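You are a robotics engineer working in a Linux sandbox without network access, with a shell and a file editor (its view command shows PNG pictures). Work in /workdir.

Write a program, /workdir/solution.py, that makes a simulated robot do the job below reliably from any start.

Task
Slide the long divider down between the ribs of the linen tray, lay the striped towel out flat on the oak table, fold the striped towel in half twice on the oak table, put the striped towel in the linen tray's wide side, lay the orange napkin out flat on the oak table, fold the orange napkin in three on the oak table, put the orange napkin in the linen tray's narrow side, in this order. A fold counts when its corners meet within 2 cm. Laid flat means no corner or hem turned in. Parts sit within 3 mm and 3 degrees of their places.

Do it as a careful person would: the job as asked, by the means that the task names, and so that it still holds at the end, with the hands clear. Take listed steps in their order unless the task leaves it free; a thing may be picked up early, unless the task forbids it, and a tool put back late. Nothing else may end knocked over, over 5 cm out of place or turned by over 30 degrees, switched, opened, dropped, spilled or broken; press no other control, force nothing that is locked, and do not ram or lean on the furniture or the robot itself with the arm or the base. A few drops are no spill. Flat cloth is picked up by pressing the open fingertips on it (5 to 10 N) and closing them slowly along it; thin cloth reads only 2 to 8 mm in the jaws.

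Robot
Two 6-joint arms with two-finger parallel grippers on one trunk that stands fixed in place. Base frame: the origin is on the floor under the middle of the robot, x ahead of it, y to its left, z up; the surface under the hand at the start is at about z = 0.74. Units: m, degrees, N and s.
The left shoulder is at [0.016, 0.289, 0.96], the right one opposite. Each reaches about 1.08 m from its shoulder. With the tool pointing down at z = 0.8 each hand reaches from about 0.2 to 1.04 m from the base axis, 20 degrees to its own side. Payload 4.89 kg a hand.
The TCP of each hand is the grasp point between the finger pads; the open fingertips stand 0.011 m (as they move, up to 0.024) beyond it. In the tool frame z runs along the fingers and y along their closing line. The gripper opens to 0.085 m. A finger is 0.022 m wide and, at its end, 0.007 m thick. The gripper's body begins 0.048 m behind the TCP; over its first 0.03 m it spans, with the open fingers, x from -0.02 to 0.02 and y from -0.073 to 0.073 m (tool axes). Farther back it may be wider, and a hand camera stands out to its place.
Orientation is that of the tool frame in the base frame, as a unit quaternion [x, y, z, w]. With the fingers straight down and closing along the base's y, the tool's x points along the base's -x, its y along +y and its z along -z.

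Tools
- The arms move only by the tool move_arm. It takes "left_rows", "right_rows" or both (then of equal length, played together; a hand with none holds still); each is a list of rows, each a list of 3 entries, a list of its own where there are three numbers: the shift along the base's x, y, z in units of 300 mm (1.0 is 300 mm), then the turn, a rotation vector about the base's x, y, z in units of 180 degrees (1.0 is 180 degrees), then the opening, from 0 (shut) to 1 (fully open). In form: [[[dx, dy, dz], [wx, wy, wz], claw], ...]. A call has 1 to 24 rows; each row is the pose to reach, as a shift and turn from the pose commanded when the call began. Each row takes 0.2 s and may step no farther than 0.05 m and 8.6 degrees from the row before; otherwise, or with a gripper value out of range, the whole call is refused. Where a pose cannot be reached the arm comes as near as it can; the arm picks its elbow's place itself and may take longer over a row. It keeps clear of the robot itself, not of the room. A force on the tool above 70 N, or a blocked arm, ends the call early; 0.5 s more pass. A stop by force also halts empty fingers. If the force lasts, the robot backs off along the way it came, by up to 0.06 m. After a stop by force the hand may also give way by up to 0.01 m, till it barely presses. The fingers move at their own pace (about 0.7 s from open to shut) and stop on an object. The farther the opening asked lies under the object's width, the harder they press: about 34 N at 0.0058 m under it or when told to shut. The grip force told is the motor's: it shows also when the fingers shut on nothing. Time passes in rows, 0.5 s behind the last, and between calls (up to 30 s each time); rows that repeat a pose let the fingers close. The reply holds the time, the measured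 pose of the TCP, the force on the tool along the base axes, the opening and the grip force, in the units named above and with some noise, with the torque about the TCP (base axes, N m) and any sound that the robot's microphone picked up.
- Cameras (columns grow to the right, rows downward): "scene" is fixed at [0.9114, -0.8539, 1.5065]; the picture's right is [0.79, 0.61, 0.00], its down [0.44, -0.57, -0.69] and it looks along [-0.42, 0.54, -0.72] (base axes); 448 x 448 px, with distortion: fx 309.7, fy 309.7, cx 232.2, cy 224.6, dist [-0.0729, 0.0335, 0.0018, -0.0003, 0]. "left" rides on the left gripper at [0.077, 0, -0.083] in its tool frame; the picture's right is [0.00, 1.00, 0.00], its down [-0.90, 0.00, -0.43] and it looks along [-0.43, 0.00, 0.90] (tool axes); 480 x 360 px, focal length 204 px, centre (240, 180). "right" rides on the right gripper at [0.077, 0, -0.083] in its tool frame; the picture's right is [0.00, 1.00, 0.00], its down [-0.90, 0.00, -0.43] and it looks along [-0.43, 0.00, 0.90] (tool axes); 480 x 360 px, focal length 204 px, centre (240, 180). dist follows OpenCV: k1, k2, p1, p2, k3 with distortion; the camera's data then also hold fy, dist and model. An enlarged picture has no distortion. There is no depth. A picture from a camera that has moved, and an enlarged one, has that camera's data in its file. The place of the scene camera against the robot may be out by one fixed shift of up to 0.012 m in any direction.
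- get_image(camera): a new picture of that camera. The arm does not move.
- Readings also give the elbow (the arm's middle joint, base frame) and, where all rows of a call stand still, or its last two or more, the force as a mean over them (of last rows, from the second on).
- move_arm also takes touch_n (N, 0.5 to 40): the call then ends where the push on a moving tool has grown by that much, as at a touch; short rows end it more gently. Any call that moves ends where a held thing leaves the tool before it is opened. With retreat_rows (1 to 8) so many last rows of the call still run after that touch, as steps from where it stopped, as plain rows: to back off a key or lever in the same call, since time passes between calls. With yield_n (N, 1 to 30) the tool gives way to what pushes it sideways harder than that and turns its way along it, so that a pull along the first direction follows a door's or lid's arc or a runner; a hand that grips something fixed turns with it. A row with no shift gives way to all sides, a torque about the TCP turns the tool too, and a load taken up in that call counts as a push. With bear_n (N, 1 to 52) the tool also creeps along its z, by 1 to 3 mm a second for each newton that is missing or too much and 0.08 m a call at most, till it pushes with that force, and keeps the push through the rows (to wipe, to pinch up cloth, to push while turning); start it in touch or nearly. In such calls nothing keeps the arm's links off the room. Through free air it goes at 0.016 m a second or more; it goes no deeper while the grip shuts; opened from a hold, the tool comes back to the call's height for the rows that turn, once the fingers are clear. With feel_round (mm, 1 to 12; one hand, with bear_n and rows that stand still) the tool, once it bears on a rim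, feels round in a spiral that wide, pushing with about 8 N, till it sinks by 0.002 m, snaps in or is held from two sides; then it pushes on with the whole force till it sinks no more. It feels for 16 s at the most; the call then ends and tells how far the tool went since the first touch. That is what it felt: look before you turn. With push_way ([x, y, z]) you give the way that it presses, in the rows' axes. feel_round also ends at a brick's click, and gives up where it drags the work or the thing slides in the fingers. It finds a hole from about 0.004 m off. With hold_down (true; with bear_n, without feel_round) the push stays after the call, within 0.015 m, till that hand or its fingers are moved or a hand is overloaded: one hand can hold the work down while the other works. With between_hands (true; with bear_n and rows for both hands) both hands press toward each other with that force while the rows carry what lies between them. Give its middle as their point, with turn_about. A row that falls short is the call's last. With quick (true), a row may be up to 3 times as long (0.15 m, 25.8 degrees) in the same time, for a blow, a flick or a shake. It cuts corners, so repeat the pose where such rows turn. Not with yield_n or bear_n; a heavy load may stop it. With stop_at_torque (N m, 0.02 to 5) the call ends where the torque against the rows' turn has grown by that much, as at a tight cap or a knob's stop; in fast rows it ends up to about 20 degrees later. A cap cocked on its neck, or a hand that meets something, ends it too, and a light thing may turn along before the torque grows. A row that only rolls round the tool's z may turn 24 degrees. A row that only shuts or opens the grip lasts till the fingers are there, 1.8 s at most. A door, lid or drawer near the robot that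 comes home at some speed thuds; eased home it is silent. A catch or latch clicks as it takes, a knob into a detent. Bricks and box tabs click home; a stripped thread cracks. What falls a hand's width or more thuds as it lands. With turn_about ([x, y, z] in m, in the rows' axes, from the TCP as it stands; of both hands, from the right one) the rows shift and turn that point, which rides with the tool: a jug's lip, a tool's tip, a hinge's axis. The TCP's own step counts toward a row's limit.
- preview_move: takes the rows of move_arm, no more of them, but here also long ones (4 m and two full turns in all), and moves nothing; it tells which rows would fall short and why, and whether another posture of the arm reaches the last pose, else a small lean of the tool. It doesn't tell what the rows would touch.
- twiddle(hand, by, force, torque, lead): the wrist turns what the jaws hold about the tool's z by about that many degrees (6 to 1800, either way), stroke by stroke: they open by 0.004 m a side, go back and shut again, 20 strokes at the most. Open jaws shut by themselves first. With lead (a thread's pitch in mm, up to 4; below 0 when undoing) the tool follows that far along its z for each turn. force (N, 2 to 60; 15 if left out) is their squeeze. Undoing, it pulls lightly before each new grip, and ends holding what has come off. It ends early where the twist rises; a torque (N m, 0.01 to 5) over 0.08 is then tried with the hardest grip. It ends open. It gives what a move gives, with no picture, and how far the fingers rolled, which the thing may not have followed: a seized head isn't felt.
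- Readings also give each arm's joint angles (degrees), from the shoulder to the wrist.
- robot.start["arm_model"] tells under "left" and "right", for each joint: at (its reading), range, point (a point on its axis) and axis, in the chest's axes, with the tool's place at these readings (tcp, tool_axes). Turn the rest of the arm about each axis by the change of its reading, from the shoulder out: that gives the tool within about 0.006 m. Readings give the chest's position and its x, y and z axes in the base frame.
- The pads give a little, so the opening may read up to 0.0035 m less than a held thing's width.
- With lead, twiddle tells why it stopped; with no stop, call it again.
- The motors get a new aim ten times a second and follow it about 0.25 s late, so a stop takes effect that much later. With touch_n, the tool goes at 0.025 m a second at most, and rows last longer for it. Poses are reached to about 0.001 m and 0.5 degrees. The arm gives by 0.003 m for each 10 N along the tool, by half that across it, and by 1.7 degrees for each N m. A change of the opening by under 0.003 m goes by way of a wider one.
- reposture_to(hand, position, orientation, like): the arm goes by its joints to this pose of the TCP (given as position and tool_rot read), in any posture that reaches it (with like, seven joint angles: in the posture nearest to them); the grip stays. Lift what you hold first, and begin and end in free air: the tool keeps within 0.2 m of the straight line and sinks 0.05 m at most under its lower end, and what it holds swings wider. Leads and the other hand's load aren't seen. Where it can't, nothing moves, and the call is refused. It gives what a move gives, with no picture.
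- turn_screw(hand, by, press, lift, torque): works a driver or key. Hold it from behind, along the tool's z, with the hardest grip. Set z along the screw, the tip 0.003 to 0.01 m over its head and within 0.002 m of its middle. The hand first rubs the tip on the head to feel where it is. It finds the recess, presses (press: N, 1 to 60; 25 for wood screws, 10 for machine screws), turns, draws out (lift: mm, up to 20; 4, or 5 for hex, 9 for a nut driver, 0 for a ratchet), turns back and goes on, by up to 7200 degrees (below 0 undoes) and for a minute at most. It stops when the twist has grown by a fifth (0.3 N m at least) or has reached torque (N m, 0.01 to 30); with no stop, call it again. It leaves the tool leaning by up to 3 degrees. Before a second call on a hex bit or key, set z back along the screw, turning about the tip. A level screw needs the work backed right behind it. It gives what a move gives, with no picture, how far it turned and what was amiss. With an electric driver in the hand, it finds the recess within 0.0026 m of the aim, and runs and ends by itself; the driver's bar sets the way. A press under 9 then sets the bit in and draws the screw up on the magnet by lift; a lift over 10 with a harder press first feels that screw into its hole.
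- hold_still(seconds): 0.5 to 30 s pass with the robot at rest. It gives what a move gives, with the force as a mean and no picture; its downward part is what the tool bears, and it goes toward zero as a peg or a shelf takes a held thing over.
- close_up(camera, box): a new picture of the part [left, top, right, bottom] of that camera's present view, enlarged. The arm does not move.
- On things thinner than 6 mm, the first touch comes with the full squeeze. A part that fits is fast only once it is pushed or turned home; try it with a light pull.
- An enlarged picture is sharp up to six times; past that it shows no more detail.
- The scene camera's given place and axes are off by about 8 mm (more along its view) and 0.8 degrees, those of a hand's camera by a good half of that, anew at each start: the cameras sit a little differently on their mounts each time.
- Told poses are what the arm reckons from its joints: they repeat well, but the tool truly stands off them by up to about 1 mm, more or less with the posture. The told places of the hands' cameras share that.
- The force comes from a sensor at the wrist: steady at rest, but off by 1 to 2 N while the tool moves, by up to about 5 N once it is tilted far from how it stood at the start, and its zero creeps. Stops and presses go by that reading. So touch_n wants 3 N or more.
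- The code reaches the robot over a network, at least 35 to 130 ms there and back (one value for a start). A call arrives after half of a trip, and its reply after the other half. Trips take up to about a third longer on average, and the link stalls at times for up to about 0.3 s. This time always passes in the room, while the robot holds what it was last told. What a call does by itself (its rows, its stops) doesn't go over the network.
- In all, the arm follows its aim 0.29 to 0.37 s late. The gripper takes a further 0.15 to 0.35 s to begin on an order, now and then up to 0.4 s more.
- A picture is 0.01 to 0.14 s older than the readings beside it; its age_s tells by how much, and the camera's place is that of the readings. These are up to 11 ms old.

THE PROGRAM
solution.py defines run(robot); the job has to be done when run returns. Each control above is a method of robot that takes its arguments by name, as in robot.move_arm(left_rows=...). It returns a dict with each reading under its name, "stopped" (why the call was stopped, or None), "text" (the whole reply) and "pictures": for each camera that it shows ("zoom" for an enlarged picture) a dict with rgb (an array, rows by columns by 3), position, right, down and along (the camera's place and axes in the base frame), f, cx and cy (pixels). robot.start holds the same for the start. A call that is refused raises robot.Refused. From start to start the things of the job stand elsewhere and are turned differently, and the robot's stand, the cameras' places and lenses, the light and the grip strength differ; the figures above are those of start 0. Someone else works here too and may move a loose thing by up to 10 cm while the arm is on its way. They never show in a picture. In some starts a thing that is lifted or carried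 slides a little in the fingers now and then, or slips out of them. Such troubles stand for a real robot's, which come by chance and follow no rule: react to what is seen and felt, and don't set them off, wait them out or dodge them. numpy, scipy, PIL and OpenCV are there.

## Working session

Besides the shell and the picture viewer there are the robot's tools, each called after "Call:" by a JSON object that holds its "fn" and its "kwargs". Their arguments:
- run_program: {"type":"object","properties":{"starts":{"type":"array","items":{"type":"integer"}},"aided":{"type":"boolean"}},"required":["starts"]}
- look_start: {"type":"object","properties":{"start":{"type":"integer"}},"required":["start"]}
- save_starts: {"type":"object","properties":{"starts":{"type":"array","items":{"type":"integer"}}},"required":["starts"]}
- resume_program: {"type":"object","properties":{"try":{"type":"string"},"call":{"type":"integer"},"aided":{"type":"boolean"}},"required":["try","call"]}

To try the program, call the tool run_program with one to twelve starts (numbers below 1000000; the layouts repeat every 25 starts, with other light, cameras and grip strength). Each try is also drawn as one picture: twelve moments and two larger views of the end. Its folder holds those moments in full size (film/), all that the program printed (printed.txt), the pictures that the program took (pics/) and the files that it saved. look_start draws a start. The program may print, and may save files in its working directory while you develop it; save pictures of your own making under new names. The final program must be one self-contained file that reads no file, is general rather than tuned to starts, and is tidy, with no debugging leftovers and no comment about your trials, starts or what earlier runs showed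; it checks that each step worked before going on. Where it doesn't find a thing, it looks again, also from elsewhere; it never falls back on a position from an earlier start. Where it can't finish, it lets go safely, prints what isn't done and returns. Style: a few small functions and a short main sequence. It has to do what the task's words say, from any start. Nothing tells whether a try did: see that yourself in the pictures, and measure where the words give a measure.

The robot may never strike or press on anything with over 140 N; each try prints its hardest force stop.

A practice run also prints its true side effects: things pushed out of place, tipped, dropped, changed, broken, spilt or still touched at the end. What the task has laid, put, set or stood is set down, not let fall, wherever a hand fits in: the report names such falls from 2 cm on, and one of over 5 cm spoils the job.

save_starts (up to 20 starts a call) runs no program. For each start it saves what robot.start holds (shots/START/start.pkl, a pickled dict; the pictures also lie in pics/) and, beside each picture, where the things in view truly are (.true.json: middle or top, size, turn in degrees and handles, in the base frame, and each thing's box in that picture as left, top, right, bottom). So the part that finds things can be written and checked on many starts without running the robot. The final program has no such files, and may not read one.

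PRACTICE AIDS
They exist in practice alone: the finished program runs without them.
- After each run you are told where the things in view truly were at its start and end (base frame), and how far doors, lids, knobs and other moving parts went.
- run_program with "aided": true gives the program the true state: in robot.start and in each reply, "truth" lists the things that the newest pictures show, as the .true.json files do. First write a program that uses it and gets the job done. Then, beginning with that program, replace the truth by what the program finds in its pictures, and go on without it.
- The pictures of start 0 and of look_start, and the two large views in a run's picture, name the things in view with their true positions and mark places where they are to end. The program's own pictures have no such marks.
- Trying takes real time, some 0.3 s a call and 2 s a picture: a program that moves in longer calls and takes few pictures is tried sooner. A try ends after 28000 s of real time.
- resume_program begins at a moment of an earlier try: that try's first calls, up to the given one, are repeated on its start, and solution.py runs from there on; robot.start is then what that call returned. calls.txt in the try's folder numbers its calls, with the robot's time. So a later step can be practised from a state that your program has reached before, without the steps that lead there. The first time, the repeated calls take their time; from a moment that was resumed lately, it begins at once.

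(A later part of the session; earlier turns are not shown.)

Call:
{"fn": "run_program", "kwargs": {"starts": [94,95,96,97,98,99,100,101,102,103,104,105]}}

```text
start 94: the program ran to its end; ended at 753 s after 434 calls; force stops 0; side effects: none; picture: runs/091_start94/film.png
truly, at the start (base frame, m): linen tray middle [0.596, 0.283, 0.762], turned -95.0 degrees; long divider middle [0.625, 0.565, 0.777], turned 9.0 degrees; striped towel middle [0.75, -0.327, 0.745], its own corners [[0.671, -0.186, 0.741], [0.67, -0.471, 0.741], [0.872, -0.464, 0.741], [0.839, -0.18, 0.741]], 49% lying open; oak table top [0.58, 0.12, 0.74], turned -90.0 degrees; linen tray's wide side top [0.601, 0.354, 0.745], turned -95.0 degrees; orange napkin middle [0.749, -0.049, 0.744], its own corners [[0.615, -0.024, 0.741], [0.851, -0.132, 0.741], [0.905, -0.016, 0.741], [0.653, 0.06, 0.741]], 52% lying open; linen tray's narrow side top [0.588, 0.182, 0.745], turned -95.0 degrees; divider stand middle [0.625, 0.565, 0.755], turned 9.0 degrees
truly, at the end (base frame, m): linen tray middle [0.596, 0.284, 0.762], turned -95.0 degrees; long divider middle [0.594, 0.254, 0.77], turned -5.0 degrees; striped towel middle [0.585, 0.357, 0.749], its own corners [[0.483, 0.426, 0.753], [0.488, 0.428, 0.749], [0.471, 0.424, 0.747], [0.476, 0.426, 0.746]], 27% lying open; oak table top [0.58, 0.12, 0.74], turned -90.0 degrees; linen tray's wide side top [0.601, 0.355, 0.745], turned -95.0 degrees; orange napkin middle [0.596, 0.178, 0.748], its own corners [[0.454, 0.153, 0.764], [0.719, 0.122, 0.757], [0.742, 0.219, 0.746], [0.465, 0.237, 0.746]], 39% lying open; linen tray's narrow side top [0.588, 0.183, 0.745], turned -95.0 degrees; teal t-shirt middle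 [0.389, -0.659, 0.773], its own corners (two of the hem, then the upper outer ends) [[0.434, -0.653, 0.743], [0.393, -0.647, 0.741], [0.342, -0.587, 0.741], [0.408, -0.761, 0.741]], the middle of its top edge [0.335, -0.673, 0.747], 21% lying open; folded yellow t-shirt middle [0.665, -0.655, 0.771], turned -89.0 degrees; folded yellow t-shirt middle [0.675, -0.651, 0.75], turned -91.0 degrees
The job is done.

start 95: the program ran to its end; ended at 720 s after 416 calls; force stops 0; side effects: none; picture: runs/091_start95/film.png
truly, at the start (base frame, m): linen tray middle [0.618, 0.273, 0.762], turned -89.0 degrees; long divider middle [0.672, 0.551, 0.777], turned -5.0 degrees; striped towel middle [0.739, -0.319, 0.745], its own corners [[0.665, -0.174, 0.741], [0.65, -0.457, 0.741], [0.852, -0.463, 0.741], [0.837, -0.177, 0.741]], 47% lying open; oak table top [0.58, 0.12, 0.74], turned -90.0 degrees; linen tray's wide side top [0.616, 0.344, 0.745], turned -89.0 degrees; orange napkin middle [0.756, -0.055, 0.744], its own corners [[0.618, -0.064, 0.741], [0.875, -0.114, 0.741], [0.899, 0.012, 0.741], [0.636, 0.027, 0.741]], 52% lying open; linen tray's narrow side top [0.62, 0.172, 0.745], turned -89.0 degrees; divider stand middle [0.672, 0.551, 0.755], turned -5.0 degrees
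truly, at the end (base frame, m): linen tray middle [0.616, 0.272, 0.762], turned -89.0 degrees; long divider middle [0.617, 0.241, 0.77], turned 1.0 degrees; striped towel middle [0.607, 0.341, 0.749], its own corners [[0.498, 0.402, 0.75], [0.503, 0.405, 0.749], [0.49, 0.4, 0.747], [0.493, 0.401, 0.746]], 26% lying open; oak table top [0.58, 0.12, 0.74], turned -90.0 degrees; linen tray's wide side top [0.614, 0.343, 0.745], turned -89.0 degrees; orange napkin middle [0.618, 0.164, 0.748], its own corners [[0.483, 0.113, 0.746], [0.752, 0.137, 0.752], [0.764, 0.188, 0.747], [0.488, 0.221, 0.746]], 39% lying open; linen tray's narrow side top [0.618, 0.171, 0.745], turned -89.0 degrees; teal t-shirt middle [0.389, -0.659, 0.773], its own corners (two of the hem, then the upper outer ends) [[0.434, -0.653, 0.743], [0.393, -0.647, 0.741], [0.342, -0.587, 0.741], [0.408, -0.761, 0.741]], the middle of its top edge [0.335, -0.673, 0.747], 21% lying open; folded yellow t-shirt middle [0.665, -0.655, 0.771], turned -89.0 degrees; folded yellow t-shirt middle [0.675, -0.651, 0.75], turned -91.0 degrees
Trying again: the striped towel is not pinched well.
The job is done.

start 96: the program ran to its end; ended at 517 s after 326 calls; force stops 0; side effects: none; picture: runs/091_start96/film.png
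truly, at the start (base frame, m): linen tray middle [0.677, 0.227, 0.762], turned -90.0 degrees; long divider middle [0.671, 0.492, 0.777], turned -3.0 degrees; striped towel middle [0.74, -0.377, 0.745], its own corners [[0.661, -0.235, 0.741], [0.657, -0.519, 0.741], [0.859, -0.515, 0.741], [0.832, -0.231, 0.741]], 48% lying open; oak table top [0.63, 0.07, 0.74], turned -90.0 degrees; linen tray's wide side top [0.677, 0.298, 0.745], turned -90.0 degrees; orange napkin middle [0.81, -0.075, 0.748], its own corners [[0.675, -0.105, 0.741], [0.93, -0.132, 0.741], [0.947, -0.003, 0.741], [0.684, -0.007, 0.741]], 45% lying open; linen tray's narrow side top [0.678, 0.126, 0.745], turned -90.0 degrees
truly, at the end (base frame, m): linen tray middle [0.682, 0.228, 0.762], turned -89.0 degrees; long divider middle [0.682, 0.198, 0.77], turned 1.0 degrees; striped towel middle [0.685, 0.353, 0.76], its own corners [[0.667, 0.511, 0.756], [0.668, 0.504, 0.753], [0.559, 0.357, 0.748], [0.558, 0.359, 0.746]], 37% lying open; oak table top [0.63, 0.07, 0.74], turned -90.0 degrees; linen tray's wide side top [0.681, 0.299, 0.745], turned -89.0 degrees; orange napkin middle [0.879, -0.113, 0.746], its own corners [[0.746, -0.126, 0.741], [0.991, -0.194, 0.741], [1.006, -0.026, 0.741], [0.755, -0.041, 0.741]], 49% lying open; linen tray's narrow side top [0.684, 0.127, 0.745], turned -89.0 degrees; teal t-shirt middle [0.439, -0.709, 0.773], its own corners (two of the hem, then the upper outer ends) [[0.484, -0.703, 0.743], [0.443, -0.697, 0.741], [0.392, -0.637, 0.741], [0.458, -0.811, 0.741]], the middle of its top edge [0.385, -0.723, 0.747], 21% lying open; folded yellow t-shirt middle [0.715, -0.705, 0.771], turned -89.0 degrees; folded yellow t-shirt middle [0.725, -0.701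, 0.75], turned -91.0 degrees; divider stand middle [0.671, 0.491, 0.755], turned -3.0 degrees
Stopped: the striped towel does not lie within its side of the tray. Not done: putting the towel in the wide side, fetching the napkin, laying the napkin flat, folding the napkin in three, putting the napkin in the narrow side.

start 97: the program ran to its end; ended at 968 s after 536 calls; force stops 0; side effects: none; picture: runs/091_start97/film.png
truly, at the start (base frame, m): linen tray middle [0.605, 0.287, 0.762], turned -89.0 degrees; long divider middle [0.656, 0.569, 0.777], turned -16.0 degrees; striped towel middle [0.717, -0.331, 0.745], its own corners [[0.639, -0.19, 0.741], [0.636, -0.474, 0.741], [0.839, -0.468, 0.741], [0.805, -0.183, 0.741]], 48% lying open; oak table top [0.58, 0.12, 0.74], turned -90.0 degrees; linen tray's wide side top [0.605, 0.358, 0.745], turned -89.0 degrees; orange napkin middle [0.76, -0.059, 0.744], its own corners [[0.623, -0.048, 0.741], [0.87, -0.133, 0.741], [0.91, -0.01, 0.741], [0.652, 0.039, 0.741]], 52% lying open; linen tray's narrow side top [0.607, 0.187, 0.745], turned -89.0 degrees
truly, at the end (base frame, m): linen tray middle [0.605, 0.289, 0.762], turned -89.0 degrees; long divider middle [0.606, 0.259, 0.77], turned 1.0 degrees; striped towel middle [0.597, 0.366, 0.749], its own corners [[0.487, 0.428, 0.751], [0.493, 0.43, 0.75], [0.481, 0.421, 0.748], [0.485, 0.422, 0.746]], 27% lying open; oak table top [0.58, 0.12, 0.74], turned -90.0 degrees; linen tray's wide side top [0.604, 0.36, 0.745], turned -89.0 degrees; orange napkin middle [0.611, 0.195, 0.748], its own corners [[0.472, 0.14, 0.746], [0.746, 0.166, 0.754], [0.757, 0.231, 0.746], [0.478, 0.245, 0.746]], 38% lying open; linen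 tray's narrow side top [0.607, 0.188, 0.745], turned -89.0 degrees; teal t-shirt middle [0.389, -0.659, 0.773], its own corners (two of the hem, then the upper outer ends) [[0.434, -0.653, 0.743], [0.393, -0.647, 0.741], [0.342, -0.587, 0.741], [0.408, -0.761, 0.741]], the middle of its top edge [0.335, -0.673, 0.747], 21% lying open; folded yellow t-shirt middle [0.665, -0.655, 0.771], turned -89.0 degrees; folded yellow t-shirt middle [0.675, -0.651, 0.75], turned -91.0 degrees
The job is done.

start 98: the program ran to its end; ended at 755 s after 438 calls; force stops 0; side effects: none; picture: runs/091_start98/film.png
truly, at the start (base frame, m): linen tray middle [0.633, 0.339, 0.762], turned -91.0 degrees; long divider middle [0.652, 0.614, 0.777], turned 1.0 degrees; striped towel middle [0.736, -0.271, 0.745], its own corners [[0.659, -0.129, 0.741], [0.651, -0.412, 0.741], [0.853, -0.412, 0.741], [0.83, -0.127, 0.741]], 48% lying open; oak table top [0.58, 0.17, 0.74], turned -90.0 degrees; linen tray's wide side top [0.633, 0.41, 0.745], turned -91.0 degrees; orange napkin middle [0.793, -0.007, 0.744], its own corners [[0.672, -0.077, 0.742], [0.926, -0.009, 0.741], [0.893, 0.116, 0.741], [0.649, 0.017, 0.741]], 53% lying open; linen tray's narrow side top [0.631, 0.238, 0.745], turned -91.0 degrees; divider stand middle [0.652, 0.614, 0.755], turned 1.0 degrees
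truly, at the end (base frame, m): linen tray middle [0.633, 0.341, 0.762], turned -91.0 degrees; long divider middle [0.632, 0.31, 0.77], turned -1.0 degrees; striped towel middle [0.628, 0.418, 0.749], its own corners [[0.518, 0.479, 0.751], [0.525, 0.482, 0.749], [0.51, 0.474, 0.748], [0.514, 0.475, 0.746]], 28% lying open; oak table top [0.58, 0.17, 0.74], turned -90.0 degrees; linen tray's wide side top [0.634, 0.412, 0.745], turned -91.0 degrees; orange napkin middle [0.636, 0.241, 0.748], its own corners [[0.501, 0.192, 0.758], [0.773, 0.205, 0.757], [0.778, 0.28, 0.746], [0.5, 0.294, 0.746]], 37% lying open; linen tray's narrow side top [0.632, 0.24, 0.745], turned -91.0 degrees; teal t-shirt middle [0.389, -0.609, 0.773], its own corners (two of the hem, then the upper outer ends) [[0.434, -0.603, 0.743], [0.393, -0.597, 0.741], [0.342, -0.537, 0.741], [0.408, -0.711, 0.741]], the middle of its top edge [0.335, -0.623, 0.747], 21% lying open; folded yellow t-shirt middle [0.665, -0.605, 0.771], turned -89.0 degrees; folded yellow t-shirt middle [0.675, -0.601, 0.75], turned -91.0 degrees
The job is done.

start 99: the program ran to its end; ended at 746 s after 438 calls; force stops 0; side effects: none; picture: runs/091_start99/film.png
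truly, at the start (base frame, m): linen tray middle [0.629, 0.243, 0.762], turned -88.0 degrees; long divider middle [0.648, 0.487, 0.777], turned -2.0 degrees; striped towel middle [0.743, -0.377, 0.746], its own corners [[0.683, -0.226, 0.741], [0.64, -0.508, 0.741], [0.841, -0.532, 0.741], [0.853, -0.245, 0.741]], 48% lying open; oak table top [0.58, 0.07, 0.74], turned -90.0 degrees; linen tray's wide side top [0.626, 0.314, 0.745], turned -88.0 degrees; orange napkin middle [0.79, -0.083, 0.744], its own corners [[0.654, -0.078, 0.741], [0.904, -0.15, 0.741], [0.937, -0.026, 0.741], [0.677, 0.009, 0.741]], 52% lying open; linen tray's narrow side top [0.632, 0.142, 0.745], turned -88.0 degrees; divider stand middle [0.648, 0.487, 0.755], turned -2.0 degrees
truly, at the end (base frame, m): linen tray middle [0.63, 0.241, 0.762], turned -88.0 degrees; long divider middle [0.631, 0.211, 0.77], turned 2.0 degrees; striped towel middle [0.619, 0.31, 0.749], its own corners [[0.509, 0.369, 0.751], [0.513, 0.371, 0.749], [0.5, 0.366, 0.747], [0.505, 0.369, 0.746]], 27% lying open; oak table top [0.58, 0.07, 0.74], turned -90.0 degrees; linen tray's wide side top [0.627, 0.312, 0.745], turned -88.0 degrees; orange napkin middle [0.643, 0.142, 0.748], its own corners [[0.496, 0.092, 0.746], [0.768, 0.089, 0.746], [0.788, 0.193, 0.746], [0.511, 0.188, 0.746]], 42% lying open; linen tray's narrow side top [0.633, 0.14, 0.745], turned -88.0 degrees; teal t-shirt middle [0.389, -0.709, 0.773], its own corners (two of the hem, then the upper outer ends) [[0.434, -0.703, 0.743], [0.393, -0.696, 0.741], [0.342, -0.636, 0.741], [0.408, -0.811, 0.741]], the middle of its top edge [0.335, -0.723, 0.747], 21% lying open; folded yellow t-shirt middle [0.665, -0.704, 0.771], turned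 -89.0 degrees; folded yellow t-shirt middle [0.675, -0.7, 0.75], turned -91.0 degrees
truly, parts that move: second window handle turns from 0 (shut) to 90 (open) degrees: 0 at the start, 0 to 0 on the way, 0 at the end
The job is done.

start 100: the program ran to its end; ended at 653 s after 398 calls; force stops 0; side effects: none; picture: runs/091_start100/film.png
truly, at the start (base frame, m): linen tray middle [0.591, 0.185, 0.762], turned -92.0 degrees; long divider middle [0.626, 0.418, 0.777], turned 0.0 degrees; striped towel middle [0.74, -0.418, 0.745], its own corners [[0.664, -0.274, 0.741], [0.654, -0.557, 0.741], [0.856, -0.56, 0.741], [0.835, -0.274, 0.741]], 48% lying open; oak table top [0.58, 0.02, 0.74], turned -90.0 degrees; linen tray's wide side top [0.593, 0.256, 0.745], turned -92.0 degrees; orange napkin middle [0.71, -0.145, 0.748], its own corners [[0.571, -0.144, 0.742], [0.813, -0.228, 0.741], [0.861, -0.11, 0.741], [0.604, -0.048, 0.741]], 45% lying open; linen tray's narrow side top [0.589, 0.084, 0.745], turned -92.0 degrees; divider stand middle [0.626, 0.418, 0.755], turned 0.0 degrees
truly, at the end (base frame, m): linen tray middle [0.592, 0.185, 0.762], turned -91.0 degrees; long divider middle [0.592, 0.155, 0.77], turned -1.0 degrees; striped towel middle [0.581, 0.26, 0.749], its own corners [[0.475, 0.328, 0.755], [0.478, 0.327, 0.751], [0.469, 0.322, 0.747], [0.473, 0.324, 0.746]], 26% lying open; oak table top [0.58, 0.02, 0.74], turned -90.0 degrees; linen tray's wide side top [0.594, 0.256, 0.745], turned -91.0 degrees; orange napkin middle [0.59, 0.077, 0.75], its own corners [[0.45, 0.041, 0.752], [0.717, 0.031, 0.765], [0.734, 0.096, 0.746], [0.458, 0.135, 0.746]], 36% lying open; linen tray's narrow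 side top [0.589, 0.084, 0.745], turned -91.0 degrees; teal t-shirt middle [0.389, -0.759, 0.773], its own corners (two of the hem, then the upper outer ends) [[0.434, -0.753, 0.743], [0.393, -0.746, 0.741], [0.342, -0.686, 0.741], [0.408, -0.861, 0.741]], the middle of its top edge [0.335, -0.773, 0.747], 21% lying open; folded yellow t-shirt middle [0.665, -0.754, 0.771], turned -89.0 degrees; folded yellow t-shirt middle [0.675, -0.75, 0.75], turned -91.0 degrees
The job is done.

start 101: the program ran to its end; ended at 667 s after 399 calls; force stops 0; side effects: none; picture: runs/091_start101/film.png
truly, at the start (base frame, m): linen tray middle [0.653, 0.242, 0.762], turned -90.0 degrees; long divider middle [0.712, 0.519, 0.777], turned 11.0 degrees; striped towel middle [0.779, -0.384, 0.745], its own corners [[0.71, -0.237, 0.741], [0.686, -0.52, 0.741], [0.887, -0.532, 0.741], [0.881, -0.245, 0.741]], 48% lying open; oak table top [0.63, 0.07, 0.74], turned -90.0 degrees; linen tray's wide side top [0.653, 0.313, 0.745], turned -90.0 degrees; orange napkin middle [0.841, -0.096, 0.744], its own corners [[0.729, -0.174, 0.741], [0.974, -0.082, 0.741], [0.927, 0.037, 0.741], [0.696, -0.088, 0.741]], 53% lying open; linen tray's narrow side top [0.654, 0.141, 0.745], turned -90.0 degrees; folded yellow t-shirt middle [0.715, -0.705, 0.771], turned -89.0 degrees; folded yellow t-shirt middle [0.725, -0.701, 0.75], turned -91.0 degrees
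truly, at the end (base frame, m): linen tray middle [0.652, 0.241, 0.762], turned -90.0 degrees; long divider middle [0.653, 0.211, 0.77], turned 1.0 degrees; striped towel middle [0.644, 0.317, 0.749], its own corners [[0.533, 0.378, 0.751], [0.539, 0.379, 0.749], [0.524, 0.372, 0.747], [0.529, 0.374, 0.746]], 27% lying open; oak table top [0.63, 0.07, 0.74], turned -90.0 degrees; linen tray's wide side top [0.651, 0.312, 0.745], turned -90.0 degrees; orange napkin middle [0.657, 0.144, 0.747], its own corners [[0.517, 0.093, 0.746], [0.789, 0.116, 0.755], [0.802, 0.186, 0.746], [0.524, 0.19, 0.746]], 39% lying open; linen tray's narrow side top [0.653, 0.14, 0.745], turned -90.0 degrees; teal t-shirt middle [0.439, -0.709, 0.773], its own corners (two of the hem, then the upper outer ends) [[0.484, -0.703, 0.743], [0.443, -0.697, 0.741], [0.392, -0.637, 0.741], [0.458, -0.811, 0.741]], the middle of its top edge [0.385, -0.723, 0.747], 21% lying open; folded yellow t-shirt middle [0.715, -0.705, 0.771], turned -89.0 degrees; folded yellow t-shirt middle [0.725, -0.701, 0.75], turned -91.0 degrees
The job is done.

start 102: the program ran to its end; ended at 592 s after 511 calls; force stops 0; side effects: none; picture: runs/091_start102/film.png
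truly, at the start (base frame, m): linen tray middle [0.662, 0.382, 0.762], turned -88.0 degrees; long divider middle [0.684, 0.641, 0.777], turned 2.0 degrees; striped towel middle [0.83, -0.22, 0.745], its own corners [[0.747, -0.079, 0.741], [0.749, -0.364, 0.741], [0.952, -0.356, 0.741], [0.918, -0.072, 0.741]], 48% lying open; oak table top [0.63, 0.22, 0.74], turned -90.0 degrees; linen tray's wide side top [0.66, 0.453, 0.745], turned -88.0 degrees; orange napkin middle [0.849, 0.046, 0.744], its own corners [[0.712, 0.045, 0.741], [0.965, -0.018, 0.741], [0.994, 0.108, 0.741], [0.734, 0.134, 0.741]], 52% lying open; linen tray's narrow side top [0.665, 0.281, 0.745], turned -88.0 degrees; divider stand middle [0.684, 0.641, 0.755], turned 2.0 degrees
truly, at the end (base frame, m): linen tray middle [0.662, 0.382, 0.762], turned -88.0 degrees; long divider middle [0.652, 0.639, 0.777], turned 2.0 degrees; striped towel middle [0.83, -0.22, 0.745], its own corners [[0.747, -0.079, 0.741], [0.749, -0.364, 0.741], [0.952, -0.356, 0.741], [0.918, -0.072, 0.741]], 48% lying open; oak table top [0.63, 0.22, 0.74], turned -90.0 degrees; linen tray's wide side top [0.66, 0.453, 0.745], turned -88.0 degrees; orange napkin middle [0.849, 0.046, 0.744], its own corners [[0.712, 0.045, 0.741], [0.965, -0.018, 0.741], [0.994, 0.108, 0.741], [0.734, 0.134, 0.741]], 52% lying open; linen tray's narrow side top [0.665, 0.281, 0.745], turned -88.0 degrees; divider stand middle [0.684, 0.639, 0.755], turned 2.0 degrees; teal t-shirt middle [0.439, -0.559, 0.773], its own corners (two of the hem, then the upper outer ends) [[0.484, -0.553, 0.743], [0.443, -0.547, 0.741], [0.392, -0.487, 0.741], [0.458, -0.661, 0.741]], the middle of its top edge [0.385, -0.573, 0.747], 21% lying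 open; folded yellow t-shirt middle [0.715, -0.555, 0.771], turned -89.0 degrees; folded yellow t-shirt middle [0.725, -0.551, 0.75], turned -91.0 degrees
Trying again: the tray is not seen clearly.
Trying again: the tray is not seen clearly.
Trying again: the tray is not seen clearly.
Trying again: the tray is not seen clearly.
Trying again: the tray is not seen clearly.
Trying again: the tray is not seen clearly.
Trying again: the tray is not seen clearly.
Trying again: the tray is not seen clearly.
Trying again: the divider slipped out of the fingers.
Trying again: the divider slipped out of the fingers.
Stopped: ten attempts went wrong. Not done: sliding the divider in, making room for the towel, fetching the towel, laying the towel flat, turning the towel, folding the towel once, folding the towel again, turning the folded towel, putting the towel in the wide side, fetching the napkin, laying the napkin flat, folding the napkin in three, putting the napkin in the narrow side.

start 103: the program ran to its end; ended at 654 s after 386 calls; force stops 0; side effects: none; picture: runs/091_start103/film.png
truly, at the start (base frame, m): linen tray middle [0.657, 0.279, 0.762], turned -91.0 degrees; long divider middle [0.694, 0.562, 0.777], turned 5.0 degrees; striped towel middle [0.84, -0.324, 0.745], its own corners [[0.772, -0.177, 0.741], [0.748, -0.461, 0.741], [0.951, -0.47, 0.741], [0.941, -0.185, 0.741]], 49% lying open; oak table top [0.63, 0.12, 0.74], turned -90.0 degrees; linen tray's wide side top [0.658, 0.35, 0.745], turned -91.0 degrees; orange napkin middle [0.801, -0.022, 0.744], its own corners [[0.676, -0.074, 0.741], [0.933, -0.03, 0.741], [0.906, 0.095, 0.741], [0.658, 0.006, 0.741]], 52% lying open; linen tray's narrow side top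 [0.655, 0.178, 0.745], turned -91.0 degrees; divider stand middle [0.694, 0.562, 0.755], turned 5.0 degrees
truly, at the end (base frame, m): linen tray middle [0.657, 0.28, 0.762], turned -91.0 degrees; long divider middle [0.657, 0.249, 0.77], turned -1.0 degrees; striped towel middle [0.643, 0.353, 0.749], its own corners [[0.536, 0.42, 0.752], [0.538, 0.42, 0.75], [0.53, 0.414, 0.746], [0.536, 0.417, 0.746]], 26% lying open; oak table top [0.63, 0.12, 0.74], turned -90.0 degrees; linen tray's wide side top [0.657, 0.351, 0.745], turned -91.0 degrees; orange napkin middle [0.667, 0.176, 0.748], its own corners [[0.521, 0.141, 0.762], [0.792, 0.139, 0.763], [0.813, 0.217, 0.746], [0.534, 0.224, 0.746]], 39% lying open; linen tray's narrow side top [0.655, 0.179, 0.745], turned -91.0 degrees; teal t-shirt middle [0.439, -0.659, 0.773], its own corners (two of the hem, then the upper outer ends) [[0.484, -0.653, 0.743], [0.443, -0.647, 0.741], [0.392, -0.587, 0.741], [0.458, -0.761, 0.741]], the middle of its top edge [0.385, -0.673, 0.747], 21% lying open; folded yellow t-shirt middle [0.715, -0.655, 0.771], turned -89.0 degrees; folded yellow t-shirt middle [0.725, -0.651, 0.75], turned -91.0 degrees
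The job is done.

start 104: the program ran to its end; ended at 655 s after 396 calls; force stops 0; side effects: none; picture: runs/091_start104/film.png
truly, at the start (base frame, m): linen tray middle [0.746, 0.24, 0.762], turned -91.0 degrees; long divider middle [0.794, 0.512, 0.777], turned 10.0 degrees; striped towel middle [0.931, -0.379, 0.745], its own corners [[0.862, -0.232, 0.741], [0.838, -0.513, 0.741], [1.039, -0.526, 0.741], [1.032, -0.24, 0.741]], 48% lying open; oak table top [0.73, 0.07, 0.74], turned -90.0 degrees; linen tray's wide side top [0.747, 0.311, 0.745], turned -91.0 degrees; orange napkin middle [0.899, -0.093, 0.744], its own corners [[0.763, -0.097, 0.741], [1.018, -0.153, 0.741], [1.043, -0.026, 0.741], [0.78, -0.009, 0.741]], 52% lying open; linen tray's narrow side top [0.745, 0.139, 0.745], turned -91.0 degrees; divider stand middle [0.794, 0.512, 0.755], turned 10.0 degrees; teal t-shirt middle [0.539, -0.709, 0.773], its own corners (two of the hem, then the upper outer ends) [[0.584, -0.703, 0.743], [0.543, -0.696, 0.741], [0.492, -0.636, 0.741], [0.558, -0.811, 0.741]], the middle of its top edge [0.485, -0.723, 0.747], 21% lying open
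truly, at the end (base frame, m): linen tray middle [0.748, 0.24, 0.762], turned -90.0 degrees; long divider middle [0.747, 0.21, 0.77], turned 0.0 degrees; striped towel middle [0.735, 0.311, 0.749], its own corners [[0.627, 0.381, 0.751], [0.628, 0.379, 0.748], [0.624, 0.373, 0.747], [0.628, 0.376, 0.746]], 27% lying open; oak table top [0.73, 0.07, 0.74], turned -90.0 degrees; linen tray's wide side top [0.749, 0.311, 0.745], turned -90.0 degrees; orange napkin middle [0.75, 0.135, 0.751], its own corners [[0.611, 0.086, 0.746], [0.881, 0.102, 0.769], [0.892, 0.15, 0.756], [0.622, 0.194, 0.746]], 38% lying open; linen tray's narrow side top [0.748, 0.139, 0.745], turned -90.0 degrees; teal t-shirt middle [0.539, -0.709, 0.773], its own corners (two of the hem, then the upper outer ends) [[0.584, -0.703, 0.743], [0.543, -0.696, 0.741], [0.492, -0.636, 0.741], [0.558, -0.811, 0.741]], the middle of its top edge [0.485, -0.723, 0.747], 21% lying open; folded yellow t-shirt middle [0.815, -0.704, 0.771], turned -89.0 degrees; folded yellow t-shirt middle [0.825, -0.7, 0.75], turned -91.0 degrees
The job is done.

start 105: the program ran to its end; ended at 704 s after 426 calls; force stops 0; side effects: none; picture: runs/091_start105/film.png
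truly, at the start (base frame, m): linen tray middle [0.619, 0.294, 0.762], turned -88.0 degrees; long divider middle [0.621, 0.555, 0.777], turned 7.0 degrees; striped towel middle [0.739, -0.323, 0.745], its own corners [[0.673, -0.175, 0.741], [0.64, -0.459, 0.741], [0.848, -0.472, 0.741], [0.842, -0.186, 0.741]], 49% lying open; oak table top [0.58, 0.12, 0.74], turned -90.0 degrees; linen tray's wide side top [0.617, 0.365, 0.745], turned -88.0 degrees; orange napkin middle [0.796, -0.032, 0.744], its own corners [[0.66, -0.022, 0.741], [0.907, -0.104, 0.741], [0.946, 0.018, 0.741], [0.688, 0.065, 0.741]], 52% lying open; linen tray's narrow side top [0.623, 0.193, 0.745], turned -88.0 degrees
truly, at the end (base frame, m): linen tray middle [0.62, 0.296, 0.762], turned -88.0 degrees; long divider middle [0.622, 0.265, 0.77], turned 2.0 degrees; striped towel middle [0.602, 0.373, 0.75], its own corners [[0.492, 0.427, 0.756], [0.491, 0.43, 0.749], [0.488, 0.431, 0.747], [0.49, 0.432, 0.746]], 27% lying open; oak table top [0.58, 0.12, 0.74], turned -90.0 degrees; linen tray's wide side top [0.617, 0.366, 0.745], turned -88.0 degrees; orange napkin middle [0.629, 0.198, 0.747], its own corners [[0.491, 0.144, 0.746], [0.76, 0.175, 0.761], [0.771, 0.25, 0.746], [0.493, 0.241, 0.746]], 39% lying open; linen tray's narrow side top [0.624, 0.195, 0.745], turned -88.0 degrees; teal t-shirt middle [0.389, -0.659, 0.773], its own corners (two of the hem, then the upper outer ends) [[0.434, -0.653, 0.743], [0.393, -0.647, 0.741], [0.342, -0.587, 0.741], [0.408, -0.761, 0.741]], the middle of its top edge [0.335, -0.673, 0.747], 21% lying open; folded yellow t-shirt middle [0.665, -0.655, 0.771], turned -89.0 degrees; folded yellow t-shirt middle [0.675, -0.651, 0.75],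 turned -91.0 degrees
The job is done.
```

```bash
cd /workdir; r=$(ls runs | tail -1 | cut -c1-3); python3 dev/top.py $r f3; python3 dev/top.py $r end
```

```text
/workdir/dev/top.py:18: RuntimeWarning: invalid value encountered in divide
  g=np.float32(w); mu=g[200:400,100:180].mean((0,1)); w=np.uint8(np.clip((g-mu)*2.2+mu*150/mu.max(),0,255))
/workdir/dev/top.py:18: RuntimeWarning: invalid value encountered in cast
  g=np.float32(w); mu=g[200:400,100:180].mean((0,1)); w=np.uint8(np.clip((g-mu)*2.2+mu*150/mu.max(),0,255))
/workdir/dev/top.py:18: RuntimeWarning: invalid value encountered in divide
  g=np.float32(w); mu=g[200:400,100:180].mean((0,1)); w=np.uint8(np.clip((g-mu)*2.2+mu*150/mu.max(),0,255))
/workdir/dev/top.py:18: RuntimeWarning: invalid value encountered in cast
  g=np.float32(w); mu=g[200:400,100:180].mean((0,1)); w=np.uint8(np.clip((g-mu)*2.2+mu*150/mu.max(),0,255))
```

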